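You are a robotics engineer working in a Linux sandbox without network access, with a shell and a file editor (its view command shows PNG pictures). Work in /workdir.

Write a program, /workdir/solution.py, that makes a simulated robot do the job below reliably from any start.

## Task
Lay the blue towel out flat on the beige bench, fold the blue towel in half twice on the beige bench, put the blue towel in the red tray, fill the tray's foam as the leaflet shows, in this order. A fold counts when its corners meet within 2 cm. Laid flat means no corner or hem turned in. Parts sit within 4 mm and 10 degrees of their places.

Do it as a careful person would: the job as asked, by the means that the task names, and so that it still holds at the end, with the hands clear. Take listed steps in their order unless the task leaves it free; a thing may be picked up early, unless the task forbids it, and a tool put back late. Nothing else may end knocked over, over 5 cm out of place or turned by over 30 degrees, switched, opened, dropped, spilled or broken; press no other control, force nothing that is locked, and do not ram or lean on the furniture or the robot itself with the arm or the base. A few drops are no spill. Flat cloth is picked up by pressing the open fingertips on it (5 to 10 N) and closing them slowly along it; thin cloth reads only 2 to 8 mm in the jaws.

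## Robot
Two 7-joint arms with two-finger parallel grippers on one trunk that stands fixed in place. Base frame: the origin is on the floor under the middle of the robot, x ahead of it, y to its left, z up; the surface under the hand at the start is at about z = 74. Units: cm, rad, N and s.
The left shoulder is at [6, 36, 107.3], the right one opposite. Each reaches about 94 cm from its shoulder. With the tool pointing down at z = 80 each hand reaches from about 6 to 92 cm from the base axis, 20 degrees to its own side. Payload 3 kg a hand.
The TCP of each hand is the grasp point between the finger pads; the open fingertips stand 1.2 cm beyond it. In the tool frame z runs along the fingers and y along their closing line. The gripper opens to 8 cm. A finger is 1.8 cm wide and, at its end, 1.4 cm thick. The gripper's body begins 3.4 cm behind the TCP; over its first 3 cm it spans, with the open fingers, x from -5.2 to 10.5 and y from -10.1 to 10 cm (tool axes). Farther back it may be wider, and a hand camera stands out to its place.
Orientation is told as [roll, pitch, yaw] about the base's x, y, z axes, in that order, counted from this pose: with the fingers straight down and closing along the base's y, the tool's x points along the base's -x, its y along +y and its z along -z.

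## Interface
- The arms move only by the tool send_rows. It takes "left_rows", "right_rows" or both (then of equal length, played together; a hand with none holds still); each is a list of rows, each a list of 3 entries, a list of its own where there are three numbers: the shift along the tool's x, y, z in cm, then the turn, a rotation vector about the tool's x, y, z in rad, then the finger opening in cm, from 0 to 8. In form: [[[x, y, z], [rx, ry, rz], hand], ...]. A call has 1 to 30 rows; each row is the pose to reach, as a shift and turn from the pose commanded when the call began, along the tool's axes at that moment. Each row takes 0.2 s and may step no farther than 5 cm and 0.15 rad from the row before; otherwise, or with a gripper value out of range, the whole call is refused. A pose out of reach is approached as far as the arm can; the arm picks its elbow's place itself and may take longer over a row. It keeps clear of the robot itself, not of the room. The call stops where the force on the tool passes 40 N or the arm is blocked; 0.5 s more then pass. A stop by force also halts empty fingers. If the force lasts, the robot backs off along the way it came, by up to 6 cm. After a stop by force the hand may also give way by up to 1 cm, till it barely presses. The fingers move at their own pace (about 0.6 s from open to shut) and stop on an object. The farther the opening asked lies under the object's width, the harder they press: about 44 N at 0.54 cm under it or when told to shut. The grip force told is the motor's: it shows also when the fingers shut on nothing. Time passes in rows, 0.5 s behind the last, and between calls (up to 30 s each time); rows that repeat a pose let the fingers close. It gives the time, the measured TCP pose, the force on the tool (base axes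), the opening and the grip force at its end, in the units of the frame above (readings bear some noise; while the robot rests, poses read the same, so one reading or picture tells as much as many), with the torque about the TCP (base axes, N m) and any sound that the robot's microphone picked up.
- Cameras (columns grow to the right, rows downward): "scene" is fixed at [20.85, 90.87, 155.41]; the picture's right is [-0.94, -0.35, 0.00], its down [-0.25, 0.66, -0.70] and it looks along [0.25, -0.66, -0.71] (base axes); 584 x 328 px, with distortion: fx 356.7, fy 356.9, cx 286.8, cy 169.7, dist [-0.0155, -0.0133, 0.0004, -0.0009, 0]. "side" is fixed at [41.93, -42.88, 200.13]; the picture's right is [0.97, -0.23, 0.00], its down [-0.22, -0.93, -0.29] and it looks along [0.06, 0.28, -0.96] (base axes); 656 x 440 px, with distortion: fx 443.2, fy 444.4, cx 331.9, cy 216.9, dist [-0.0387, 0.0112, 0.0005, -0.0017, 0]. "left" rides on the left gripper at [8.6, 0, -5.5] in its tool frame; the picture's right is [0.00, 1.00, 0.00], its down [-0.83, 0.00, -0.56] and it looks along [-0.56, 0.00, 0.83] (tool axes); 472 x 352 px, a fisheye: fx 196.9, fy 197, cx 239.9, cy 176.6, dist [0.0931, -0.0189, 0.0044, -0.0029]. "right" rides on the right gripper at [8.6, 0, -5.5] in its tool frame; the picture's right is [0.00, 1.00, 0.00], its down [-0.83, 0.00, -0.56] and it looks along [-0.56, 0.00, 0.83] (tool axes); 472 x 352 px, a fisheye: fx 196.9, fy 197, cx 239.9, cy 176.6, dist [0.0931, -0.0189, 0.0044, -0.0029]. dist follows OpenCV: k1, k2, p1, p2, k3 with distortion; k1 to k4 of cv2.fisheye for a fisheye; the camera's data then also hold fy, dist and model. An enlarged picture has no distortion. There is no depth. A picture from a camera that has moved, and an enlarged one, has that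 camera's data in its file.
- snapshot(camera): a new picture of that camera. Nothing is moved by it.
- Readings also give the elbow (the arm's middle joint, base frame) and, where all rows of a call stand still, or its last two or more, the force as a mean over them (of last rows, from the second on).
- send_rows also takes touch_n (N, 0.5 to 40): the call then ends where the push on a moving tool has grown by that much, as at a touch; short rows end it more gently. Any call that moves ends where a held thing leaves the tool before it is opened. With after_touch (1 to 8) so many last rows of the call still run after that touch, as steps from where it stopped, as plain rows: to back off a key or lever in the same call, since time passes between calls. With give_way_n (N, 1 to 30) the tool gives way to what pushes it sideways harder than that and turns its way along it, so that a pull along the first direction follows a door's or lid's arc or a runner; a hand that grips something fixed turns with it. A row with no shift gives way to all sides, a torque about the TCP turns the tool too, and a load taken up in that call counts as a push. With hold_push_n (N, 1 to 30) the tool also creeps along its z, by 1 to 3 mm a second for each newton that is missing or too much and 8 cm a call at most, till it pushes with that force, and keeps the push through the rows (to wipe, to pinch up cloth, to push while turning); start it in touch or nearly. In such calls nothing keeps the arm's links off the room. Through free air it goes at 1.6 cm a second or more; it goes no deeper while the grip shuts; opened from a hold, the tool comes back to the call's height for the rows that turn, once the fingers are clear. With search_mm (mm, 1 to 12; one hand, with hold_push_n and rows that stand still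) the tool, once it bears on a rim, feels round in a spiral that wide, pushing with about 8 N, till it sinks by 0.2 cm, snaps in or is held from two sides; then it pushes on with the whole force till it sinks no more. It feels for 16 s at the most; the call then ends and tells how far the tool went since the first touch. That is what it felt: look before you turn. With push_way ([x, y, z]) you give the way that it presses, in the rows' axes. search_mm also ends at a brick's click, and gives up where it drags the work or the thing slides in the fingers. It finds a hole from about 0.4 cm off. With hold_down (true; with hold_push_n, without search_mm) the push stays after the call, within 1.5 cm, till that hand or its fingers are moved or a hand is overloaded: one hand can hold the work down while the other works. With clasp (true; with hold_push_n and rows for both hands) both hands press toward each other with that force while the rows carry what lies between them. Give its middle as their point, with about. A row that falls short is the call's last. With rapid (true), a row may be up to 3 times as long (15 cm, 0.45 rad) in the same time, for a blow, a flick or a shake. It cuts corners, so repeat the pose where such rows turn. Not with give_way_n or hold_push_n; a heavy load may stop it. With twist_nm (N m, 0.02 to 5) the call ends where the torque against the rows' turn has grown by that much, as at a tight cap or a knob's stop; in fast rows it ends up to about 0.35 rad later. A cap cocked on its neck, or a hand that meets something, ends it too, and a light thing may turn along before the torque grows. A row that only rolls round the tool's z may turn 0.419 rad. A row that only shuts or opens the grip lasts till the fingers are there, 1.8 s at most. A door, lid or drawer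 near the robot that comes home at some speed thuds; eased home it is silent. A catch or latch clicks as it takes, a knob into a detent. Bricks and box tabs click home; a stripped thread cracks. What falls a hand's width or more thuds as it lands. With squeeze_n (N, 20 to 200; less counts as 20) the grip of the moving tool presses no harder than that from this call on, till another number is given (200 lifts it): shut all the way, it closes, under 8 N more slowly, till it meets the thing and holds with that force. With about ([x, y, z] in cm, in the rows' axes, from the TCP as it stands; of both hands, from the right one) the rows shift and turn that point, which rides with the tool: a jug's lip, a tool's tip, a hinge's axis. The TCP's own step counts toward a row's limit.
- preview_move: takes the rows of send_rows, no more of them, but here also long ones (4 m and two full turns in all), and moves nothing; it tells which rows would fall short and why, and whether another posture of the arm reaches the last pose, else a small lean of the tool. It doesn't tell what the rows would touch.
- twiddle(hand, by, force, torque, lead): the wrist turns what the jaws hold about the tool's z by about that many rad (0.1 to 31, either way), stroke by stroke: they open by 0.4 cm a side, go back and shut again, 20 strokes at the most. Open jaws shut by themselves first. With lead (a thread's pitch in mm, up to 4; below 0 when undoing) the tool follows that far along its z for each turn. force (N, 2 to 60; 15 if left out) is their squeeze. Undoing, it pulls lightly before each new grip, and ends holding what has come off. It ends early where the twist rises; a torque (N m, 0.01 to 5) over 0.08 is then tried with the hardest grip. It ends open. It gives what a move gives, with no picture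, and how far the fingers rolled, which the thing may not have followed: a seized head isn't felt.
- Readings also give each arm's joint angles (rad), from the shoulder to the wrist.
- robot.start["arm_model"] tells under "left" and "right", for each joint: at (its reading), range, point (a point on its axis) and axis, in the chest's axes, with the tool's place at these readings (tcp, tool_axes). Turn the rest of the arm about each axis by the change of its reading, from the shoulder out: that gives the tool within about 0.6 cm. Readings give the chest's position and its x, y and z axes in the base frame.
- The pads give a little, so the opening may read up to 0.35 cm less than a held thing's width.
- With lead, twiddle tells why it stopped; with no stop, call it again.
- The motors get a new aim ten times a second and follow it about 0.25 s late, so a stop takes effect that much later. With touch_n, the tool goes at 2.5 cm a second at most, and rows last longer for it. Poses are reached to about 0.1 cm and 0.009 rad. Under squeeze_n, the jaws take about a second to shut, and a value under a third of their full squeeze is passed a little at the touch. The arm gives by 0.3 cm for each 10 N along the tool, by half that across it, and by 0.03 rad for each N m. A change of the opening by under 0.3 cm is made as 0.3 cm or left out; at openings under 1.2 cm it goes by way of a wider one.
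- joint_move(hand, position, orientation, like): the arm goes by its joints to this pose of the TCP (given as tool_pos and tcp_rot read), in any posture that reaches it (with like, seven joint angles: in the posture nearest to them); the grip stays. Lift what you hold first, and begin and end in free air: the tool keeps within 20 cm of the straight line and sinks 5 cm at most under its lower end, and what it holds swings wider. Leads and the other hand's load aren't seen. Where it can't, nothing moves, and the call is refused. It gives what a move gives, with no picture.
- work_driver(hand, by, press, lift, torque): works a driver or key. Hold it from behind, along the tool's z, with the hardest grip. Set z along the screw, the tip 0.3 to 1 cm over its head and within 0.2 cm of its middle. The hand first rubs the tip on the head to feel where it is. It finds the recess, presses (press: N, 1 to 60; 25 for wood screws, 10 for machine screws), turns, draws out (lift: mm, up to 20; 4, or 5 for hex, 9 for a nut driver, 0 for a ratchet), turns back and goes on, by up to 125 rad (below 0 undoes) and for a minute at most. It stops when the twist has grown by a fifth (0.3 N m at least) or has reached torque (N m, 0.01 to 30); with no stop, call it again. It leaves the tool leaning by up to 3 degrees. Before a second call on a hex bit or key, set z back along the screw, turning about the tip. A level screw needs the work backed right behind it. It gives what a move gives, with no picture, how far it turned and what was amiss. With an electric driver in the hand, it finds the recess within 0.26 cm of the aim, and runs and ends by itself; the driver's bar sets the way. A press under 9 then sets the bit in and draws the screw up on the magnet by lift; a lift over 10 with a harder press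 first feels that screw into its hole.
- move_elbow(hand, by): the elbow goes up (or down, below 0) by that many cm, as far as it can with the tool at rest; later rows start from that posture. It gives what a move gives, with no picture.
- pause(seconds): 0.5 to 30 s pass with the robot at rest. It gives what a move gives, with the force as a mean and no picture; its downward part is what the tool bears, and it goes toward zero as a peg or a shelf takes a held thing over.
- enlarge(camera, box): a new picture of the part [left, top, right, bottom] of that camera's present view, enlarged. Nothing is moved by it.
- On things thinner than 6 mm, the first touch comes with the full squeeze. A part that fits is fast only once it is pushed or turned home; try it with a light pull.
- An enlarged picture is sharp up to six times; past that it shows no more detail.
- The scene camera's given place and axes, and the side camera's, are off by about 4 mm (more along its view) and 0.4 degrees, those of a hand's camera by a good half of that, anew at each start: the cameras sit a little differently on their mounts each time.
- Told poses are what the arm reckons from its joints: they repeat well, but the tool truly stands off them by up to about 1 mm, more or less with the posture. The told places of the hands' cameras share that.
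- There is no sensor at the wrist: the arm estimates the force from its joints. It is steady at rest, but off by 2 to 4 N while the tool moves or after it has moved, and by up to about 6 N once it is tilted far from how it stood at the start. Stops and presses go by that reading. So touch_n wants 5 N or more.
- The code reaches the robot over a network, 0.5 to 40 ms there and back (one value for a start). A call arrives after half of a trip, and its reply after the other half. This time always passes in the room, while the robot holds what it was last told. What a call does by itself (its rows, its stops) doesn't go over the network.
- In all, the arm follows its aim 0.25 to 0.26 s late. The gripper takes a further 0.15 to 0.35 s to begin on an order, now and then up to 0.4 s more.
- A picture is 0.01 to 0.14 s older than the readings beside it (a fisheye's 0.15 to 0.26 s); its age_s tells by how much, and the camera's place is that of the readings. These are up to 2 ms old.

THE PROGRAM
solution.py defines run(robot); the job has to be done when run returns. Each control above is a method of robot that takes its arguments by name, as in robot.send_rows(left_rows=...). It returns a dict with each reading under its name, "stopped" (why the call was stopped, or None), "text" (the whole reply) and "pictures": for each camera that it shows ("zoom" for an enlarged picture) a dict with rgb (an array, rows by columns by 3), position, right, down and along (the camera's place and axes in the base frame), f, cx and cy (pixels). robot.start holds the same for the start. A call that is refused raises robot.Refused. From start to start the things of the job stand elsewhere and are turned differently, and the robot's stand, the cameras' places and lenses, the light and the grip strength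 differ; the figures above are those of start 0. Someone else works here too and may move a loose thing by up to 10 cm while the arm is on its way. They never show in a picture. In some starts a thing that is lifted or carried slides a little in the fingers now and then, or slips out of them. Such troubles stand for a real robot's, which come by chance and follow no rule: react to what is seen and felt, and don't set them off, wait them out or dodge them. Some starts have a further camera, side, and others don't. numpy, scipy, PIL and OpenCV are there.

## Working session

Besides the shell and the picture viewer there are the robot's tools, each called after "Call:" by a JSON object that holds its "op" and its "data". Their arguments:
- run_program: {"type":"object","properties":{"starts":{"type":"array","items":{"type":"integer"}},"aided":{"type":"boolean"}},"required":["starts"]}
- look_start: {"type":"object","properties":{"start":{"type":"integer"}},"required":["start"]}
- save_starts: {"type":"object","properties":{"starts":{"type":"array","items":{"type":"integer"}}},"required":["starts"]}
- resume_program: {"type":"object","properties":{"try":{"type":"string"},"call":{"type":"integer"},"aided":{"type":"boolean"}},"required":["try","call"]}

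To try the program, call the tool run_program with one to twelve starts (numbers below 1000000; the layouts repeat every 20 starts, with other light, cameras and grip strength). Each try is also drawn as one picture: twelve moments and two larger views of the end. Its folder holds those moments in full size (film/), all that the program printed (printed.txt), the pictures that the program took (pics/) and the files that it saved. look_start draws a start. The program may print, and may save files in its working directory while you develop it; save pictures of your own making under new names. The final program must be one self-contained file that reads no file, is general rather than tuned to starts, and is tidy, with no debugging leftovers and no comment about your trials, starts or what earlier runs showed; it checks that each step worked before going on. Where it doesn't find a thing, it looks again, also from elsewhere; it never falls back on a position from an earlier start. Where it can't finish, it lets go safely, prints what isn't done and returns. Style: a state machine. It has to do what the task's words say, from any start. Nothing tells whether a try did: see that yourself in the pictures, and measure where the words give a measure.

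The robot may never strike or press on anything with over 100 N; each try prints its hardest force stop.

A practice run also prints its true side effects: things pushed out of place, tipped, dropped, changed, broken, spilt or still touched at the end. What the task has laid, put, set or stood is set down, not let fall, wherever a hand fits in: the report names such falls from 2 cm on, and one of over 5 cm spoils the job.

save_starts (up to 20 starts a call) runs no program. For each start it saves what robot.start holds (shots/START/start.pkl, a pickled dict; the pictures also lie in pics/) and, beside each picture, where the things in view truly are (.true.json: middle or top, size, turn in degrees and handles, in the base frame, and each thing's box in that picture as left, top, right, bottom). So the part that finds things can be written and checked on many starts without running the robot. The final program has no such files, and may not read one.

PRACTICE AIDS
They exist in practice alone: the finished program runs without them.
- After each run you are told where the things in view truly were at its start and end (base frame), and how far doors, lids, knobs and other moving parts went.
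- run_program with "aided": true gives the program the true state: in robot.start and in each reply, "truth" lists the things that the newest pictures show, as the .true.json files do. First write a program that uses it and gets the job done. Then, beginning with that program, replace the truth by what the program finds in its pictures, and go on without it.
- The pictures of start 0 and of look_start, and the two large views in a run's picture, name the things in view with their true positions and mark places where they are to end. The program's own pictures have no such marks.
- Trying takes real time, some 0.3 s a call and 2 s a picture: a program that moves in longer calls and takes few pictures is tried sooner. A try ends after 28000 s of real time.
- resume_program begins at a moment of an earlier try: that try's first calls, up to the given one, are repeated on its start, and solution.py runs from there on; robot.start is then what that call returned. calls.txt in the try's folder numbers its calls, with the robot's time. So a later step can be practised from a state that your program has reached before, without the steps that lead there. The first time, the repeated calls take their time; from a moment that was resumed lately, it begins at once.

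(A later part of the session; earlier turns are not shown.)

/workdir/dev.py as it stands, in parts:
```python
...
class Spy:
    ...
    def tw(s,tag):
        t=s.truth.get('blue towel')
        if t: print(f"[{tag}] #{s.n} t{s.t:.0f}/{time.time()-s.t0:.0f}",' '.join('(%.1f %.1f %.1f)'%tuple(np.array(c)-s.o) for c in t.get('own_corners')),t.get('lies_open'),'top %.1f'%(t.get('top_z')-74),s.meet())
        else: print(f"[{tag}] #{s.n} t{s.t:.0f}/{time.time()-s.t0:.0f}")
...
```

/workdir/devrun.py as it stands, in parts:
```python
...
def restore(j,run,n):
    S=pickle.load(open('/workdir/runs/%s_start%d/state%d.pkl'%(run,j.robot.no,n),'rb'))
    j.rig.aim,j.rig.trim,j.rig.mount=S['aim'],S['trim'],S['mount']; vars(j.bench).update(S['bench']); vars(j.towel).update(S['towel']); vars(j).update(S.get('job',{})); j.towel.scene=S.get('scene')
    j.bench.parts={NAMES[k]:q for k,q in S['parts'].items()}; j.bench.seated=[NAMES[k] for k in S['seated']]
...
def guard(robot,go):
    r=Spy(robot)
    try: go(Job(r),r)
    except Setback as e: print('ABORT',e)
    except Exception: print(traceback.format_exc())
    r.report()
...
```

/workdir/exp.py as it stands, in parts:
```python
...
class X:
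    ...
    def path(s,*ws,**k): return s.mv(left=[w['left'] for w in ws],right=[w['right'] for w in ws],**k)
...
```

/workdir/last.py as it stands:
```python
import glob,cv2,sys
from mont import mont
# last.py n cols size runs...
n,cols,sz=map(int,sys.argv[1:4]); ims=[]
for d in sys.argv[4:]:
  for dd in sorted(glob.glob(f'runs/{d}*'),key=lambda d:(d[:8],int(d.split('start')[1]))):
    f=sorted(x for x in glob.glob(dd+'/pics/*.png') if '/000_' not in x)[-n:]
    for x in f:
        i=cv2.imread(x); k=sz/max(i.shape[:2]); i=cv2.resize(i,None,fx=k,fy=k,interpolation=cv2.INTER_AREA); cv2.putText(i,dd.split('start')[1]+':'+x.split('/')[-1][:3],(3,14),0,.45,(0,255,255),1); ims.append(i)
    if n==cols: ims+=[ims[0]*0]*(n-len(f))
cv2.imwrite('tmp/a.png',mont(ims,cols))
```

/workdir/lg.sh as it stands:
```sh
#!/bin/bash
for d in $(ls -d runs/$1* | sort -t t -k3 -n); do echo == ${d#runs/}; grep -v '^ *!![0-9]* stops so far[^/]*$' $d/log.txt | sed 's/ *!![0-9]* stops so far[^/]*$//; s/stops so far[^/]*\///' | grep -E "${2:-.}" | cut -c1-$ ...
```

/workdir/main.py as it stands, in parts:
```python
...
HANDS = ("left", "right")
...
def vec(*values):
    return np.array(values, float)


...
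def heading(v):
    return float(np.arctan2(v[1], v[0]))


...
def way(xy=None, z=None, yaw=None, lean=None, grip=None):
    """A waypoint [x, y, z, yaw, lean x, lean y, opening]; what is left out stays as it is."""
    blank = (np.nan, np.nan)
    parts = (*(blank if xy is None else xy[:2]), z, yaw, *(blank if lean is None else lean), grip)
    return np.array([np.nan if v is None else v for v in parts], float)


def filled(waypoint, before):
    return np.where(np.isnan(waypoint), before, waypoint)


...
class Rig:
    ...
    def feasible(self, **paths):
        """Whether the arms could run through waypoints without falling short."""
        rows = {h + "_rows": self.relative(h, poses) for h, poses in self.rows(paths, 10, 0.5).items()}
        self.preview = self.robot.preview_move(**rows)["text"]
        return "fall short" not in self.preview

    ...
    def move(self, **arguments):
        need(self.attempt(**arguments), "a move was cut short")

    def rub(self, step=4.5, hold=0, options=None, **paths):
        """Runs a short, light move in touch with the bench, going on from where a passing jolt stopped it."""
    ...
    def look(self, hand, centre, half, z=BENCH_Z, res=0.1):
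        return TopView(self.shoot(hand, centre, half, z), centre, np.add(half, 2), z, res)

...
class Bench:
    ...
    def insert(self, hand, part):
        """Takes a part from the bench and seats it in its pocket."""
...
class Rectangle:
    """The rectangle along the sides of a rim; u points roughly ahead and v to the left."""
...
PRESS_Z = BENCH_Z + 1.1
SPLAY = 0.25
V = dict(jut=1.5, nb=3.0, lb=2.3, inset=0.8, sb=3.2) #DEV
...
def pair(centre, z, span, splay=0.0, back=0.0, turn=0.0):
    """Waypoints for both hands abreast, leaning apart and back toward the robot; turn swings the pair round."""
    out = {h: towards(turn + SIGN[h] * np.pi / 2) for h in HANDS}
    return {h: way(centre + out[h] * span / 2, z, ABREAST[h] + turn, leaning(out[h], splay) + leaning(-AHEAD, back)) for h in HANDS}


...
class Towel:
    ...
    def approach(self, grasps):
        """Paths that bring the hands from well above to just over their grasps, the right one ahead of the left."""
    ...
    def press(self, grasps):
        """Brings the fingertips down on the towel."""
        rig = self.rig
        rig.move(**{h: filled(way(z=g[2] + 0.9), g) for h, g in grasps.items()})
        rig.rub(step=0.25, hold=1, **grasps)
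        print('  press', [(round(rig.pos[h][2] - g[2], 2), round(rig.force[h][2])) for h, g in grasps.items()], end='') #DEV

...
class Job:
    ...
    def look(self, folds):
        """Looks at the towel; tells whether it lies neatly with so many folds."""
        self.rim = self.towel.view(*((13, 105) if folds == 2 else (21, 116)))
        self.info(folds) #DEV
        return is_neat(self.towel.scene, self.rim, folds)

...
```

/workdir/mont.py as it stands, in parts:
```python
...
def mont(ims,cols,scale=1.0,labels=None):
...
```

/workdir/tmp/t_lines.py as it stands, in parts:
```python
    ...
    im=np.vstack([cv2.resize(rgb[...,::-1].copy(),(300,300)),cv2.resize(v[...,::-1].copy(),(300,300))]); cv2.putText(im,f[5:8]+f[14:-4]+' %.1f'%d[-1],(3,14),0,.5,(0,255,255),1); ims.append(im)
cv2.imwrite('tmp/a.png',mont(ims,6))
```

```bash
cd /workdir; ./lg.sh 061_start179 . 150
```

```text
== 061_start179
>> survey @0 t0
>> clear @8 t8
take l thr 2.3 [58.7 24.6 77.8  0.6 -0.   0. ] 0.0 set -0.04 2.23
take l air 1.6 [56.6 19.7 77.2  1.2 -0.   0. ] -0.3 set -0.01 2.05
>> make_room @38 t58
>> assess @53 t83
[look0] #56 t88/162 (32.5 26.8 0.1) (37.0 21.3 2.2) (30.7 12.9 0.1) (17.0 34.0 0.2) 0.3 top 5.8 
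   neat False [18.37 16.91] area 330 fill 1.063 gap 4.6 groove 17.8 15.1 c [27.04 13.43] -0.78
>> spread @56 t88
>> shake_out @56 t88
  tip right [20.3 10.2  1.1  2.4 -0.  -0. ]
  press [(0.21, 8)] lifted [0.29]
>> assess @66 t119
[look0] #69 t123/306 (19.9 22.0 0.1) (26.0 16.4 0.1) (3.6 1.0 0.1) (6.4 8.4 1.2) 0.35 top 4.5 
   neat False [12.55 28.81] area 377 fill 1.043 gap 3.9 groove 8.1 6.8 c [14.34 -4.8 ] -0.61
>> spread @69 t123
  hem 2.7 [array([27.2,  0.5,  1.1, -2.4,  0. , -0. ]), array([  4.5, -16.7,   1.4,   1.3,  -0.5,   0.2])]
  press [(0.42, 12), (0.24, 7)] lifted [0.29, 0.25]
  span 30.0 [-3 -3 -4 -4 -5 -4 -3 -1]
>> assess @87 t159
[look0] #90 t165/503 (12.8 27.6 0.1) (7.5 26.3 0.3) (-1.8 -4.5 -1.7) (6.6 6.3 0.1) 0.34 top 2.6 
   neat False [10.47 23.42] area 289 fill 1.178 gap 3.5 groove 4.6 3.1 c [3.02 3.1 ] 0.04
>> spread @90 t165
  hem 2.2 [array([11.4, 13.7,  1.1, -1.6,  0. , -0. ]), array([ -0.8, -12.2,   1.1,   0.9,  -0. ,   0. ])]
  press [(0.28, 10), (0.13, 2)]  !!95 stopped in row 3 (right hand):  limit at 40 N
  !!96 stopped in row 3 (right hand):  limit at 40 N
 lifted [0.22, 1.12]
  span 30.0 [-3 -5 -1 -5 -5 -2 -2 -4]
>> assess @111 t198
[look0] #114 t204/696 (-3.6 30.2 -2.7) (12.0 11.7 0.4) (-2.9 -6.5 -1.9) (22.7 13.1 0.1) 0.45 top 4.6 
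   neat False [17.36 22.13] area 459 fill 1.196 gap 4.7 groove 7.1 3.8 c [9.34 0.06] -0.05
>> shake_out @114 t204
  tip right [20.3  1.   1.1  1.6 -0.  -0. ]
  press [(0.28, 7)] lifted [0.25]
>> assess @125 t233
[look0] #128 t237/864 (20.5 19.6 0.3) (26.5 28.4 0.1) (21.5 10.2 0.1) (9.8 -2.0 3.0) 0.37 top 3.7 
   neat False [20.93 15.46] area 402 fill 1.244 gap 5.9 groove 6.9 5.7 c [19.35  2.59] 0.38
>> spread @128 t237
>> shake_out @128 t237
  tip right [  8.1 -15.4   1.1   1.5  -0.    0. ]
  press [(0.26, 9)] lifted [0.25]
>> assess @140 t267
[look0] #143 t272/1040 (21.8 19.5 1.3) (26.0 26.6 0.2) (17.9 10.9 1.0) (10.2 -5.0 0.1) 0.41 top 3.9 
   neat False [15.42 27.85] area 454 fill 1.058 gap 5.7 groove 5.8 4.5 c [17.79 -0.02] -0.36
>> spread @143 t272
  hem 3.1 [array([15.2, 12.4,  1.1, -1.9,  0. , -0. ]), array([  8.4, -16.5,   1.1,   1.4,  -0. ,   0. ])]
  press [(0.3, 6), (0.37, 11)]  !!148 stopped in row 4 (right hand): the held thing left the tool
  !!151 stopped in row 4 (right hand): the held thing left the tool
 lifted [0.25, 0.0]
Setback in 'spread': a hand missed the towel
>> make_room @156 t301
>> assess @160 t307
[look0] #163 t312/1198 (21.5 19.2 1.1) (24.4 26.7 1.3) (18.4 10.8 0.7) (8.9 -6.9 0.1) 0.41 top 3.3 
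   neat False [15.8  28.08] area 451 fill 1.016 gap 6.4 groove 7.7 5.6 c [17.39  0.28] -0.26
>> spread @163 t312
  hem 2.7 [array([28.5,  1.9,  1.1, -2.2,  0. , -0. ]), array([  7.8, -17. ,   1.1,   1.6,  -0. ,  -0. ])]
  press [(0.47, 12), (0.35, 11)]  !!168 stopped in row 4 (right hand): the held thing left the tool
 lifted [0.29, 1.19]
  span 30.0 [-5 -1 -2 -2 -5 -1 -2  0]
>> assess @183 t346
[look0] #186 t352/1401 (-0.9 25.1 -15.6) (15.0 30.5 0.1) (20.7 -1.5 0.5) (-0.3 -4.8 -9.5) 0.61 top 1.7 
   neat False [20.09 31.24] area 626 fill 0.998 gap 1.8 groove 0.0 0.0 c [8.73 2.16] 0.12
>> shake_out @186 t352
  tip right [ 19.3 -11.5   1.1   2.4  -0.   -0. ]
  press [(0.27, 8)] lifted [0.25]
>> assess @196 t377
[look0] #199 t382/1502 (28.4 28.4 0.1) (29.2 17.2 0.1) (5.5 -5.2 0.1) (27.9 19.3 1.5) 0.36 top 5.1 
   neat False [29.89 12.72] area 392 fill 1.031 gap 6.4 groove 3.6 2.8 c [17.43  1.71] 0.48
>> spread @199 t382
  hem 3.1 [array([27.4,  3.7,  1.1, -2.4,  0. , -0. ]), array([  6.8, -14.5,   1.1,   2.3,  -0. ,  -0. ])]
  press [(0.46, 14), (0.36, 11)]  !!205 stopped in row 2 (left hand): the held thing left the tool
 lifted [0.25, 0.18]
  span 27.0 [-5 -3 -5 -1  6]
>> assess @216 t415
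[look0] #219 t421/1666 (26.0 30.5 0.4) (-3.2 27.4 -5.1) (-1.8 -5.1 -3.5) (26.4 -1.1 0.1) 0.89 top 1.4 
   neat False [28.78 33.11] area 953 fill 1.000 gap 1.7 groove 0.0 0.0 c [12.96  0.79] 0.07
>> draw_out @219 t421
  press [(0.22, 7), (0.25, 8)] drawn [array([-2.2,  3.1,  4.2]), array([-3.6, -2.5,  9. ])] -14.5
>> assess @223 t432
[look0] #226 t438/1713 (35.0 28.7 0.4) (2.2 27.5 1.3) (2.1 -5.3 0.1) (34.0 -2.9 0.1) 1.0 top 1.3 
   neat False [33.45 33.29] area 1113 fill 1.000 gap 1.6 groove 0.0 0.0 c [18.64 -0.38] 0.01
>> spread @226 t438
  hem 3.8 [array([ 3.8, 14. ,  1.1, -1.6,  0. ,  0. ]), array([  4.1, -15.3,   1.1,   1.6,  -0. ,  -0. ])]
  press [(0.26, 11), (0.28, 9)]  !!231 stopped in row 4 (left hand): the held thing left the tool
  !!232 stopped in row 2 (right hand):  limit at 40 N
  !!233 stopped in row 3 (right hand):  limit at 40 N
  !!234 stopped in row 1 (right hand):  limit at 40 N
 lifted [0.18, 0.25]
  span 30.0 [-5 -3 -3 -6 -6 -6 -4 -2]
>> assess @247 t474
[look0] #250 t480/1881 (28.0 27.2 0.1) (-3.5 28.2 -3.1) (-1.9 -4.7 -5.2) (25.0 -4.5 0.1) 0.9 top 1.2 
   neat False [28.8  33.31] area 960 fill 1.000 gap 1.5 groove 0.0 0.0 c [12.93 -0.98] -0.04
>> draw_out @250 t480
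  press [(0.2, 7), (0.26, 9)] drawn [array([-2.5,  1.8,  4.4]), array([-2.9, -3. ,  6.1])] -14.5
>> assess @254 t489
[look0] #257 t494/1926 (35.5 28.6 0.1) (2.4 28.5 1.3) (1.9 -4.8 0.1) (33.9 -3.1 0.1) 1.0 top 1.3 
   neat False [33.53 33.49] area 1122 fill 1.000 gap 1.6 groove 0.0 0.0 c [18.7  -0.23] 0.00
>> spread @257 t494
  hem 3.9 [array([ 4. , 14.8,  1.1, -1.6,  0. , -0. ]), array([  3.8, -15. ,   1.1,   1.6,  -0. ,   0. ])]
  press [(0.26, 10), (0.29, 9)] lifted [0.18, 0.25]
  span 30.0 [-6 -4 -5 -4 -2 -3 -4 -3]
>> assess @276 t530
[look0] #279 t536/2087 (26.9 28.4 0.1) (-3.0 28.0 -4.6) (-1.6 -4.8 -5.0) (25.0 -3.4 0.1) 0.87 top 1.3 
   neat False [28.21 33.21] area 935 fill 0.998 gap 1.6 groove 0.0 0.0 c [12.87 -0.3 ] 0.00
>> draw_out @279 t536
  press [(0.21, 5), (0.24, 7)] drawn [array([-2.6,  1.6,  5.2]), array([-4.8, -5.8,  8.7])] -14.5
>> assess @283 t546
[look0] #286 t551/2127 (35.2 28.6 0.1) (2.1 28.2 1.3) (1.8 -5.2 0.1) (33.7 -3.0 0.1) 1.0 top 1.3 
   neat False [33.6 33.3] area 1118 fill 1.000 gap 1.6 groove 0.0 0.0 c [18.51 -0.37] 0.01
>> spread @286 t551
  hem 4.0 [array([ 3.8, 14.5,  1.1, -1.6,  0. ,  0. ]), array([  3.9, -15.3,   1.1,   1.6,  -0. ,  -0. ])]
  press [(0.25, 11), (0.28, 12)]  !!291 stopped in row 7 (left hand):  limit at 40 N
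  !!293 stopped in row 1 (left hand):  limit at 40 N
 lifted [0.18, 0.25]
  span 30.0 [-5 -3 -2 -3 -5 -2 -3 -1]
>> assess @306 t587
[look0] #309 t594/2297 (26.8 28.4 0.1) (-3.0 27.9 -4.8) (-1.8 -4.8 -5.1) (25.0 -3.4 0.1) 0.87 top 1.4 
   neat False [28.22 33.25] area 937 fill 0.999 gap 1.6 groove 0.0 0.0 c [12.73 -0.31] -0.00
>> draw_out @309 t594
  press [(0.23, 3), (0.24, 8)] drawn [array([-4.1,  2. ,  4.6]), array([-5. , -4.9,  8. ])] -14.5
>> assess @313 t605
[look0] #316 t610/2341 (35.2 28.6 0.1) (1.8 28.0 1.0) (2.0 -5.2 0.1) (33.9 -3.1 0.1) 1.0 top 1.3 
   neat False [33.61 33.31] area 1118 fill 0.998 gap 1.6 groove 0.0 0.0 c [18.58 -0.29] 0.00
>> spread @316 t610
  hem 4.0 [array([ 3.7, 14.4,  1.1, -1.5,  0. ,  0. ]), array([  4.1, -15.2,   1.1,   1.6,  -0. ,  -0. ])]
  press [(0.27, 9), (0.29, 11)] lifted [0.25, 0.25]
  span 30.0 [-6 -4 -4 -2 -6 -4 -3 -1]
>> assess @335 t646
[look0] #338 t652/2507 (26.5 29.2 0.1) (-2.5 27.6 -4.8) (-1.9 -4.5 -5.1) (26.7 -4.3 0.1) 0.87 top 1.3 
   neat False [28.32 33.33] area 944 fill 1.000 gap 0.5 groove 0.0 0.0 c [12.79  0.22] 0.00
>> draw_out @338 t652
  press [(0.21, 6), (0.21, 7)] drawn [array([-2.7,  1.7,  5.3]), array([-6.6, -3.6,  6.4])] -14.5
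>> assess @342 t662
[look0] #345 t668/2550 (35.2 28.8 0.1) (2.4 27.9 1.1) (1.6 -4.7 0.1) (35.0 -4.5 0.1) 1.0 top 1.3 
   neat True [33.59 33.34] area 1120 fill 1.000 gap 0.7 groove 0.0 0.0 c [18.39  0.03] -0.01
>> fold_once @345 t668
  place [7.4 5.7 2.6 2.4]
  press [(0.3, 10), (0.3, 9)] lifted [0.25, 0.25]
  span 31.5 [-5 -3 -2  0]
[look1] #363 t708/2717 (28.7 2.6 1.4) (27.9 3.3 0.9) (-2.5 14.0 -0.6) (-2.5 14.0 -0.4) 0.51 top 2.0 meet 1.1
   neat True [33.85 16.88] area 570 fill 0.998 gap 1.0 groove 0.0 0.0 c [15.76  3.51] -0.36
>> fold_twice @363 t708
  jut 1.65 edge -0.91
  press [(0.26, 8), (0.22, 7)] lifted [0.22, 0.29]
[lifted] #373 t722/2773 (28.0 2.7 1.0) (27.7 3.5 1.0) (1.7 12.8 4.9) (1.6 13.0 5.6) 0.45 top 5.6 meet 0.9
  corner [-0.36  0.8 ]
[arc] #375 t726/2805 (28.2 2.7 1.2) (27.7 3.5 0.9) (20.4 6.1 10.4) (20.5 6.2 11.1) 0.26 top 11.1 meet 1.0
   seen [28.57  2.67]
[down] #378 t729/2828 (28.2 2.7 0.3) (27.7 3.6 0.2) (25.8 4.8 3.1) (25.9 5.0 3.8) 0.25 top 3.8 MEET 3.3
[look2] #382 t737/2851 (28.4 2.7 0.9) (27.7 3.7 0.7) (28.8 4.2 1.8) (29.0 3.6 2.7) 0.26 top 2.7 MEET 1.6
   neat True [16.9  16.84] area 285 fill 1.000 gap 0.7 groove 0.8 0.0 c [23.81  0.79] -0.32
>> stow @382 t737
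[look2] #396 t759/2888 (28.4 2.7 0.9) (27.7 3.7 0.7) (28.8 4.2 1.8) (29.0 3.6 2.7) 0.26 top 2.7 MEET 1.6
   neat True [16.91 16.85] area 285 fill 1.000 gap 0.7 groove 0.8 0.0 c [23.76  0.62] -0.32
  press [(0.28, 7), (0.27, 6)] lifted [0.29, 1.15]
[lifted] #406 t772/2949 (29.2 2.7 0.6) (28.5 3.6 0.7) (29.4 3.9 1.8) (30.2 3.6 2.6) 0.2 top 5.2 MEET 1.8
  span 14.7 [-5 -5  3]
[hung] #413 t781/3011 (27.9 -9.9 0.5) (28.0 -19.1 3.4) (29.2 -18.4 4.3) (30.7 -9.7 0.5) 0.1 top 19.9 meet 2.8
[down] #416 t788/3057 (26.8 -9.6 0.5) (26.0 -18.3 2.5) (26.7 -19.4 2.0) (30.4 -10.0 1.5) 0.23 top 6.2 meet 3.6
[look2] #420 t797/3087 (26.4 -9.5 0.5) (25.5 -18.4 2.3) (26.0 -19.4 1.7) (29.8 -10.2 1.6) 0.25 top 6.0 meet 3.5
   neat False [16.88 17.03] area 286 fill 0.993 gap 1.6 groove 0.2 0.0 c [ 19.27 -23.53] 0.01
Setback in 'stow': the towel does not lie folded in the tray
>> make_room @424 t800
>> assess @443 t834
[look0] #446 t839/3160 (33.9 -15.4 0.5) (33.2 -24.2 2.4) (33.7 -25.2 1.7) (37.2 -16.0 1.6) 0.26 top 5.9 meet 3.5
   neat False [16.72 16.43] area 273 fill 0.994 gap 1.5 groove 0.0 0.0 c [ 27.09 -29.87] 0.01
>> shake_out @446 t839
  tip right [ 37.2 -28.6   1.1  -0.    0.    0. ]
  press [(0.24, 8)] lifted [0.0]
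Setback in 'shake_out': a hand missed the towel
>> make_room @457 t856
>> assess @461 t862
[look0] #464 t868/3230 (33.7 -15.4 0.5) (33.2 -24.3 2.3) (33.8 -25.3 1.7) (37.5 -16.8 1.4) 0.26 top 5.5 meet 4.0
   neat False [16.74 16.55] area 270 fill 0.976 gap 1.7 groove 0.0 0.0 c [ 27.03 -29.72] 0.03
>> spread @464 t868
>> shake_out @464 t868
  tip right [ 36.7 -28.1   1.1   0.   -0.    0. ]
  press [(0.3, 4)]  !!471 stopped in row 3 (right hand): the held thing left the tool
 lifted [0.0]
Setback in 'shake_out': a hand missed the towel
>> make_room @476 t885
>> assess @480 t891
[look0] #483 t897/3307 (33.5 -15.6 0.5) (33.2 -24.3 2.2) (33.8 -25.4 1.6) (36.4 -16.7 1.7) 0.26 top 5.0 meet 3.1
   neat False [16.6 16.8] area 276 fill 0.989 gap 1.5 groove 0.0 0.0 c [ 26.96 -29.47] 0.03
Giving up on 'spread'.
>> tidy @483 t897
Not done: lay the towel flat; fold it twice; put it in the tray; fill the foam
[end] #499 t924/3353 (33.0 -8.6 0.5) (32.9 -17.3 2.2) (33.2 -18.3 1.6) (36.0 -9.7 1.7) 0.25 top 4.9 meet 3.1
END tray [-0.2 -0.1] 0.0 oil 87.80/-0.50/0 gre 69.76/-0.50/0 bit 60.19/-0.50/9 thr 59.67/-0.50/0 air 65.11/-0.50/0 ear 60.70/-0.50/-19
```

```bash
cd /workdir; cat mont.py; cat > pick.py <<'E'
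import glob,cv2,sys,re
from mont import mont
# pick.py cols size run:call,call ...   (pictures by call number)
cols,sz=map(int,sys.argv[1:3]); ims=[]
for a in sys.argv[3:]:
    d,cs=a.split(':'); dd=glob.glob(f'runs/{d}')[0]
    P=sorted(x for x in glob.glob(dd+'/pics/*_zoom.png'))
    C=[int(l.split()[0]) for l in open(dd+'/calls.log') if l.split()[1]=='enlarge']
    for c in cs.split(','):
        x=P[min(range(len(C)),key=lambda i:abs(C[i]-int(c)))]
        i=cv2.imread(x); k=sz/max(i.shape[:2]); i=cv2.resize(i,None,fx=k,fy=k,interpolation=cv2.INTER_AREA); cv2.putText(i,dd.split('start')[1]+':'+c,(3,14),0,.45,(0,255,255),1); ims.append(i)
cv2.imwrite('tmp/a.png',mont(ims,cols))
E
for s in 164 165 173 171; do awk '$2=="enlarge" && $1>100 && $1<175 {printf "%s ",$1}' runs/061_start$s/calls.log; echo; done; ls runs/061_start164/pics | head -30
```

```text
import sys,cv2,numpy as np
def mont(ims,cols,scale=1.0,labels=None):
    ims=[cv2.imread(i) if isinstance(i,str) else i for i in ims]
    if scale!=1: ims=[cv2.resize(i,None,fx=scale,fy=scale,interpolation=cv2.INTER_AREA if scale<1 else cv2.INTER_CUBIC) for i in ims]
    h=max(i.shape[0] for i in ims); w=max(i.shape[1] for i in ims)
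    rows=(len(ims)+cols-1)//cols
    o=np.zeros((rows*h,cols*w,3),np.uint8)
    for k,i in enumerate(ims):
        if i.ndim==2: i=cv2.cvtColor(i,cv2.COLOR_GRAY2BGR)
        i=i.copy()
        if labels is not None: cv2.putText(i,str(labels[k]),(3,14),0,0.5,(0,255,255),1)
        o[k//cols*h:k//cols*h+i.shape[0],k%cols*w:k%cols*w+i.shape[1]]=i
    return o
if __name__=='__main__':
    out=sys.argv[1]; cols=int(sys.argv[2]); sc=float(sys.argv[3]); fs=sys.argv[4:]
    cv2.imwrite(out,mont(fs,cols,sc,[f.split('/')[-1][:-4] for f in fs]))
101 106 110 112 115 119 121 130 133 138 143 151 154 158 165 174 
114 119 124 126 129 133 135 144 147 152 156 164 167 171 
102 104 113 116 121 125 131 134 138 145 154 157 158 159 160 163 165 167 169 171 
103 107 109 118 121 126 131 138 141 145 152 162 165 166 167 168 171 173 
000_left.json
000_left.png
000_right.json
000_right.png
000_scene.json
000_scene.png
000_side.json
000_side.png
004_right.json
004_right.png
007_zoom.json
007_zoom.png
009_zoom.json
009_zoom.png
012_zoom.json
012_zoom.png
014_zoom.json
014_zoom.png
015_zoom.json
015_zoom.png
016_zoom.json
016_zoom.png
018_zoom.json
018_zoom.png
034_zoom.json
034_zoom.png
036_zoom.json
036_zoom.png
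050_zoom.json
050_zoom.png
```

```bash
cd /workdir; python pick.py 6 320 061_start164:133,138,143,151,154,158 061_start165:147,152,156,164,167,171 061_start173:116,121,125,131,134,138 061_start171:121,126,131,138,141,145
```

```text
(no output)
```

View /workdir/tmp/a.png

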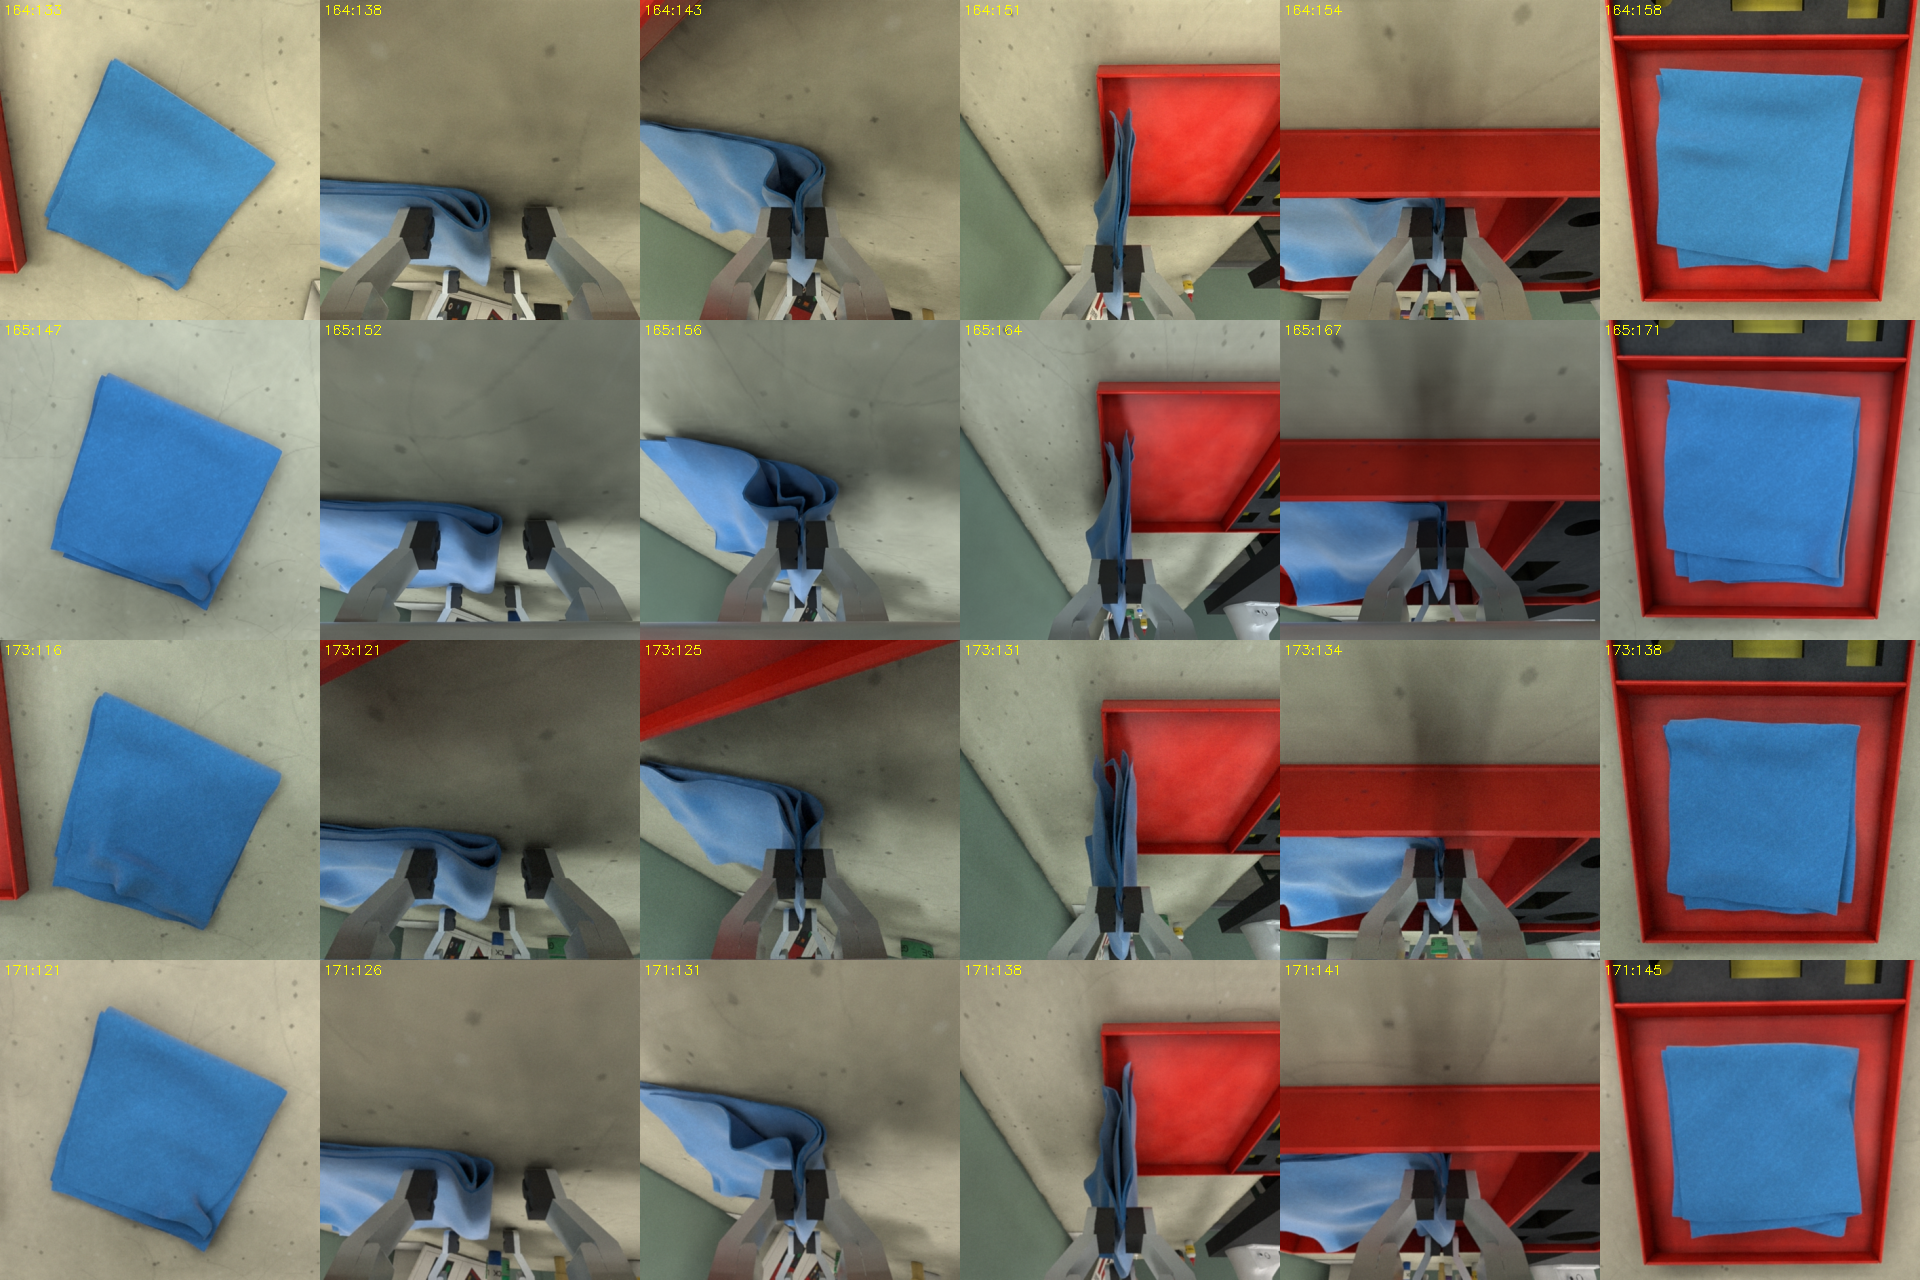

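```bash
cd /workdir; ls -la --time-style=+%H:%M tmp/*.py tmp/src* | awk '{print $6,$7}' | tr '\n' ';'; echo; for f in tmp/4_towel_*.py; do echo $f; grep -A1 -E 'def (nip|scoop|stow|fold|pinch|clamp|grab|take|strad)' $f | grep -v '^--' | cut -c1-190; done; grep -E 'def |"""' exp.py lib.py | cut -c1-160 | head -60
```

```text
14:40 tmp/4_towel_classic.py;13:31 tmp/4_towel_margin.py;15:22 tmp/4_towel_nipmid.py;15:42 tmp/4_towel_nipsquare.py;15:07 tmp/4_towel_twist.py;14:50 tmp/4_towel_zigzag.py;09:04 tmp/sol016.py;11:11 tmp/t.py;16:30 tmp/t_f179.py;16:17 tmp/t_fake.py;16:03 tmp/t_ik.py;16:05 tmp/t_lines.py;15:42 tmp/t_place.py;11:35 tmp/v.py; ; ; ;16:10 .;16:30 ..;16:10 0_base.py;16:10 1_see.py;16:10 2_rig.py;16:10 3_parts.py;16:10 4_towel.py;16:10 5_job.py;
tmp/4_towel_classic.py
def folds_shown(rim):
    """0, 1 or 2 if the rim is that of the towel lying flat or neatly folded so many times, else None."""
    def pinch(self, grasps):
        """Gathers a ridge of cloth between the fingers and lifts it a little."""
    def fold_once(self, rim):
        """Lifts the flat towel by the ends of its midline and lays it down doubled, moving to the right."""
    def scoop(self, hand, hem, inward, bite, thickness, splay):
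        """Pushes an edge of the folded towel, every layer of it, against a finger set on it, with the other finger."""
    def straddle(self, hand, rim, outward, depth):
        """Gathers a corner of the folded towel, every layer of it, between two fingers set on the bench beside it."""
    def take_end(self, rim, bite, thickness):
        """Takes the near end of the folded towel by its corners, one hand after the other."""
    def fold_twice(self, rim):
        """Carries the near end of the doubled towel over onto its far end."""
    def stow(self, rim):
        """Scoops up both ends of the last crease and lays the folded towel in the tray's compartment."""
tmp/4_towel_margin.py
def folds_shown(rim):
    """0, 1 or 2 if the rim is that of the towel lying flat or neatly folded so many times, else None."""
    def pinch(self, grasps):
        """Gathers a ridge of cloth between the fingers and lifts it a little."""
    def fold_once(self, rim):
        """Lifts the flat towel by the ends of its midline and lays it down doubled."""
    def fold_twice(self, rim, lane):
        """Lifts the doubled towel by the middles of its crease and its open side, swings it round and lays it down."""
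    def stow(self, rim):
        """Scoops up both ends of the last crease and lays the folded towel in the tray's compartment."""
tmp/4_towel_nipmid.py
def folds_shown(rim):
    """0, 1 or 2 if the rim is that of the towel lying flat or neatly folded so many times, else None."""
    def pinch(self, grasps):
        """Gathers a ridge of cloth between the fingers and lifts it a little."""
    def fold_once(self, rim):
        """Lifts the flat towel by the ends of its midline and lays it down doubled, with its open side jutting over the bench's edge."""
    def nip(self, hand, hem, inward):
        """Takes every layer of a side that juts over the bench's edge: one finger pins it, the other comes from below."""
    def fold_twice(self, rim):
        """Lifts the doubled towel by the middles of its open side and its crease and lays it down doubled again, moving to the right."""
    def scoop(self, hand, hem, inward, bite, thickness, splay):
        """Pushes an edge of the folded towel, every layer of it, against a finger set on it, with the other finger."""
    def straddle(self, hand, tip, outward, depth):
        """Gathers a corner of the folded towel, every layer of it, between two fingers set on the bench beside it."""
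    def take_end(self, rim, depth, thickness):
        """Takes the near end of the folded towel by its corners, one hand after the other."""
    def stow(self, rim):
        """Takes the folded towel by its open end and lays it in the tray's compartment."""
tmp/4_towel_nipsquare.py
def folds_shown(rim):
    """0, 1 or 2 if the rim is that of the towel lying flat or neatly folded so many times, else None."""
    def pinch(self, grasps):
        """Gathers a ridge of cloth between the fingers and lifts it a little."""
    def fold_once(self, rim):
        """Lifts the flat towel by the ends of its midline, swings it round and lays it down doubled, one end jutting over the bench's edge."""
    def scoop(self, rim, bite, thickness, tilt):
        """Takes every layer of the near end at both corners: one finger of each hand pins it and the other pushes it against that."""
    def fold_twice(self, rim):
        """Carries the jutting end of the doubled towel over onto its far end."""
    def stow(self, rim):
        """Scoops up both ends of the last crease and trails the folded towel into the tray's compartment."""
tmp/4_towel_twist.py
def folds_shown(rim):
    """0, 1 or 2 if the rim is that of the towel lying flat or neatly folded so many times, else None."""
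    def pinch(self, grasps):
        """Gathers a ridge of cloth between the fingers and lifts it a little."""
    def fold_once(self, rim):
        """Lifts the flat towel by the ends of its midline and lays it down doubled, moving to the right."""
    def scoop(self, hand, hem, inward, bite, thickness, splay):
        """Pushes an edge of the folded towel, every layer of it, against a finger set on it, with the other finger."""
    def straddle(self, hand, tip, outward, depth):
        """Gathers a corner of the folded towel, every layer of it, between two fingers set on the bench beside it."""
    def take_end(self, rim, depth, thickness):
        """Takes the near end of the folded towel by its corners, one hand after the other."""
    def fold_twice(self, rim):
        """Carries the near end of the doubled towel over onto its far end."""
    def stow(self, rim):
        """Takes the folded towel by its open end and lays it in the tray's compartment."""
tmp/4_towel_zigzag.py
def folds_shown(rim):
    """0, 1 or 2 if the rim is that of the towel lying flat or neatly folded so many times, else None."""
    def pinch(self, grasps):
        """Gathers a ridge of cloth between the fingers and lifts it a little."""
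    def fold_once(self, rim):
        """Lifts the flat towel by the ends of its midline and lays it down doubled, moving to the right."""
    def scoop(self, hand, hem, inward, bite, thickness, splay):
        """Pushes an edge of the folded towel, every layer of it, against a finger set on it, with the other finger."""
    def straddle(self, hand, tip, outward, depth):
        """Gathers a corner of the folded towel, every layer of it, between two fingers set on the bench beside it."""
    def take_end(self, rim, depth, thickness):
        """Takes the near end of the folded towel by its corners, one hand after the other."""
    def fold_twice(self, rim):
        """Hangs the doubled towel by one end, trails half of it out on the bench and lays the held half back over that."""
    def stow(self, rim):
        """Takes the folded towel by its open end and lays it in the tray's compartment."""
exp.py:def tilt(out,t):
exp.py:    """lean vector that moves the hand's body towards out"""
exp.py:    def __init__(s,robot):
exp.py:    def mv(s,**k):
exp.py:    def view(s,c,half=19,z=116,tag=''):
exp.py:    def corner(s,P,i,k):
exp.py:    def land(s,T,z=75.1):
exp.py:    def shut(s,T,push=8,lift=78.5,need=.12,n=4):
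exp.py:    def pinch(s,T,z=75.1,**k):
exp.py:    def two(s,c,z,W,ax=(0,1.),yaws=None,out=None):
exp.py:    def path(s,*ws,**k): return s.mv(left=[w['left'] for w in ws],right=[w['right'] for w in ws],**k)
exp.py:    def stretch(s,c,z,W,ax=(0,1.),n=8):
exp.py:    def flat(s):
exp.py:    def laydouble(s,c0,d,W,ax,floor=0.,drop=14.3):
exp.py:def chord(P,c,d):
exp.py:    """ends of the outline along the line through c, as distances along d"""
exp.py:def outward(hand,o):
exp.py:def fold1(s,P,dl=0.):
exp.py:def variant(V):
exp.py:def stripframe(P):
exp.py:def finish2(s,ax,yaws=None):
exp.py:def scoop(s,h,E,ax,yaw,g=5.,out=.4,t=.05,follow=1.,n=4):
exp.py:    """outer finger on the bench `out` outside the hem at E, ax pointing outward"""
exp.py:def square(P):
exp.py:    """centre and axes (u near +x, v near +y) of the outline's smallest rectangle, sizes"""
exp.py:def lay(s,T,outs,g,xe=None):
lib.py:def ori(yaw=0.,pitch=0.,roll=0.):
lib.py:def V(*a): return np.array(a,float)
lib.py:def project(c,P):
lib.py:    def __init__(s,robot):
lib.py:    def note(s,r):
lib.py:    def go(s,step=4.,turn=.14,hold=0,opts={},**paths):
lib.py:        """paths: hand=[(p,R,g),...]; None keeps."""
lib.py:    def grip(s,opts={},**seq):
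lib.py:    def snap(s,c):
lib.py:    def zoom(s,c,box):
lib.py:    def say(s,tag=''):
lib.py:def cam_now(b,h,c0):
lib.py:    """the hand camera's data at the present pose, from a picture c0 taken at pose (p0,R0)"""
lib.py:def shot(b,h,pts):
lib.py:def square(c,r,z=74): return np.array([[c[0]+i*r,c[1]+j*r,z] for i in(-1,0,1) for j in(-1,0,1)])
lib.py:def look(b,h,c,height,pitch=.3,yaw=0.,back=0.,g=8.):
lib.py:def ortho(c,x0,x1,y0,y1,z=74,res=.1):
lib.py:def blue(rgb):
lib.py:def outline(c,z=74.3):
lib.py:def back(c,uv,z):
lib.py:def unit(v): v=np.asarray(v,float); return v/np.linalg.norm(v)
lib.py:def perp(v): return V(-v[1],v[0])
lib.py:def yaw_for(line,near=0.):
lib.py:def startno(): 
lib.py:def keep(name,obj): pickle.dump(obj,open(name+'.pkl','wb'))
lib.py:def brief(b,h,tag):
lib.py:def fingers(b,h): return b.zoom(h,[170,180,310,300])
lib.py:def tilt(R,axis,a): return Rot.from_rotvec(np.asarray(axis,float)*a).as_matrix()@R
lib.py:def tw(b,tag):
lib.py:def pinch(b,tg,g=3.8,zc=75.12,F=9):
lib.py:    """tg: hand -> (xy, yaw)"""
```

```bash
cd /workdir; cat > solution.py <<'E'
import sys
sys.path.insert(0,'/workdir')
from devrun import *
AT={164:119,165:133,171:107,173:102,178:251,179:382}
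def run(robot): guard(robot,go)
def go(j,r):
    main.V['pics']=1
    restore(j,'061',AT[r.no]); t,rig,b=j.towel,j.rig,j.bench
    box=Rectangle(j.rim); turn=heading(box.u)+np.pi/2
    z=PRESS_Z+.5+.7*SPLAY
    def at(k): 
        goal=vec(b.edge+6.3,box.centre[1])
        return {h:filled(way(grip=8),p) for h,p in pair(box.centre+(goal-box.centre)*k,z,11.5,SPLAY,turn=turn*(1-k)).items()}
    g=at(0); print(rig.feasible(**t.approach(g)),rig.preview[:300])
    rig.move(**t.approach(g)); t.press(g); r.enlarge(camera='right', box=[110, 100, 370, 270]); r.tw('pressed')
    for ks in ((.05,.1),(.2,.3),(.4,.5,.6,.7,.8,.9,1)):
        rig.rub(step=.8,hold=1,**{h:[at(k)[h] for k in ks] for h in HANDS}); print(rig.force); r.enlarge(camera='right', box=[110, 100, 370, 270]); r.tw('drag')
    t.centre=vec(b.edge+6.3,box.centre[1]); j.look(2)
E
```

```text
(no output)
```

Call:
{"op": "resume_program", "data": {"try": "061_start164", "call": 119, "aided": true}}

```text
start 164: the program ran to its end; ended at 247 s after 16 calls; force stops 0; side effects: none; picture: runs/062_start164/film.png
truly, at the start (base frame, cm): blue towel middle [71.4, 5.6, 76.0], its own corners [[73.8, 6.3, 74.1], [79.7, -1.6, 75.3], [75.1, -6.2, 75.9], [62.4, 13.8, 77.1]], 29% lying open; beige bench top [69.8, 3.0, 74.0], turned -90.0 degrees; red tray top [73.0, -29.0, 74.4], turned -90.0 degrees; grease tin middle [65.1, 15.6, 75.8], turned -90.0 degrees; oil bottle middle [50.9, 31.8, 78.3], turned -137.0 degrees; threadlock bottle middle [57.0, 46.1, 77.5], turned 121.0 degrees; bit case middle [68.8, 24.3, 76.1], turned -10.0 degrees; earplug case middle [69.6, 30.0, 76.0], turned -17.0 degrees; air coupling middle [62.7, 37.2, 76.1], turned 115.0 degrees; red tray middle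 [66.5, -29.0, 75.5], turned -90.0 degrees; leaflet middle [86.0, 40.6, 88.3], turned -89.0 degrees
truly, at the end (base frame, cm): blue towel middle [51.9, 0.7, 74.4], its own corners [[44.0, -7.2, 75.0], [45.4, -7.7, 74.1], [44.7, -7.6, 74.2], [44.4, -8.0, 74.7]], 26% lying open; beige bench top [69.8, 3.0, 74.0], turned -90.0 degrees; red tray top [73.0, -36.0, 74.4], turned -90.0 degrees; grease tin middle [64.2, 53.7, 75.8], turned 6.0 degrees; oil bottle middle [50.9, 31.8, 78.3], turned -137.0 degrees; threadlock bottle middle [57.0, 46.1, 77.5], turned 121.0 degrees; bit case middle [69.2, 44.8, 76.1], turned 180.0 degrees; earplug case middle [69.6, 30.0, 76.0], turned -17.0 degrees; air coupling middle [62.7, 37.2, 76.1], turned 115.0 degrees; leaflet middle [86.0, 40.6, 88.3], turned -89.0 degrees; red tray middle [66.5, -36.0, 75.5], turned -90.0 degrees
```

```bash
cd /workdir; ./lg.sh 062; python last.py 5 5 380 062
```

```text
== 062_start164
True every row is in reach
  press [(0.07, 2), (0.13, 4)][pressed] #5 t232/26 (26.5 8.3 1.6) (26.0 7.7 0.1) (25.8 7.4 0.3) (27.1 7.6 0.6) 0.26 top 1.8 MEET 1.3
{'left': array([2. , 0.1, 3.6]), 'right': array([2.4, 0.6, 2.6])}
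[drag] #7 t233/40 (23.8 7.9 1.3) (24.0 7.5 0.1) (23.8 7.2 0.2) (24.3 7.3 0.7) 0.25 top 1.8 MEET 0.8
{'left': array([ 1.9, -0.9,  3. ]), 'right': array([3.4, 0.4, 4. ])}
[drag] #9 t235/57 (17.9 7.7 1.4) (18.1 7.2 0.1) (17.8 7.0 0.3) (18.2 7.0 0.7) 0.25 top 1.8 MEET 0.8
{'left': array([ 2.3, -1. ,  1.1]), 'right': array([2.7, 0. , 3.6])}
[drag] #11 t240/97 (-2.0 10.4 1.0) (-0.5 9.8 0.1) (-1.2 9.8 0.1) (-1.6 9.5 0.6) 0.26 top 2.3 MEET 1.6
[look2] #14 t247/110 (-2.0 10.3 1.0) (-0.6 9.8 0.1) (-1.2 9.9 0.2) (-1.6 9.5 0.7) 0.26 top 1.9 MEET 1.5
   neat True [17.45 16.91] area 295 fill 1.000 gap 0.4 groove 0.0 0.0 c [6.1 6.5] 0.06
[end] #14 t247/110 (-2.0 10.3 1.0) (-0.6 9.8 0.1) (-1.2 9.9 0.2) (-1.6 9.5 0.7) 0.26 top 1.9 MEET 1.5
END tray [ 0. -7.] 0.0 oil 75.33/-0.50/0 gre 83.39/-0.50/0 bit 80.92/-0.50/-90 thr 82.59/-0.50/0 air 80.78/-0.50/0 ear 58.91/-0.50/-17
```

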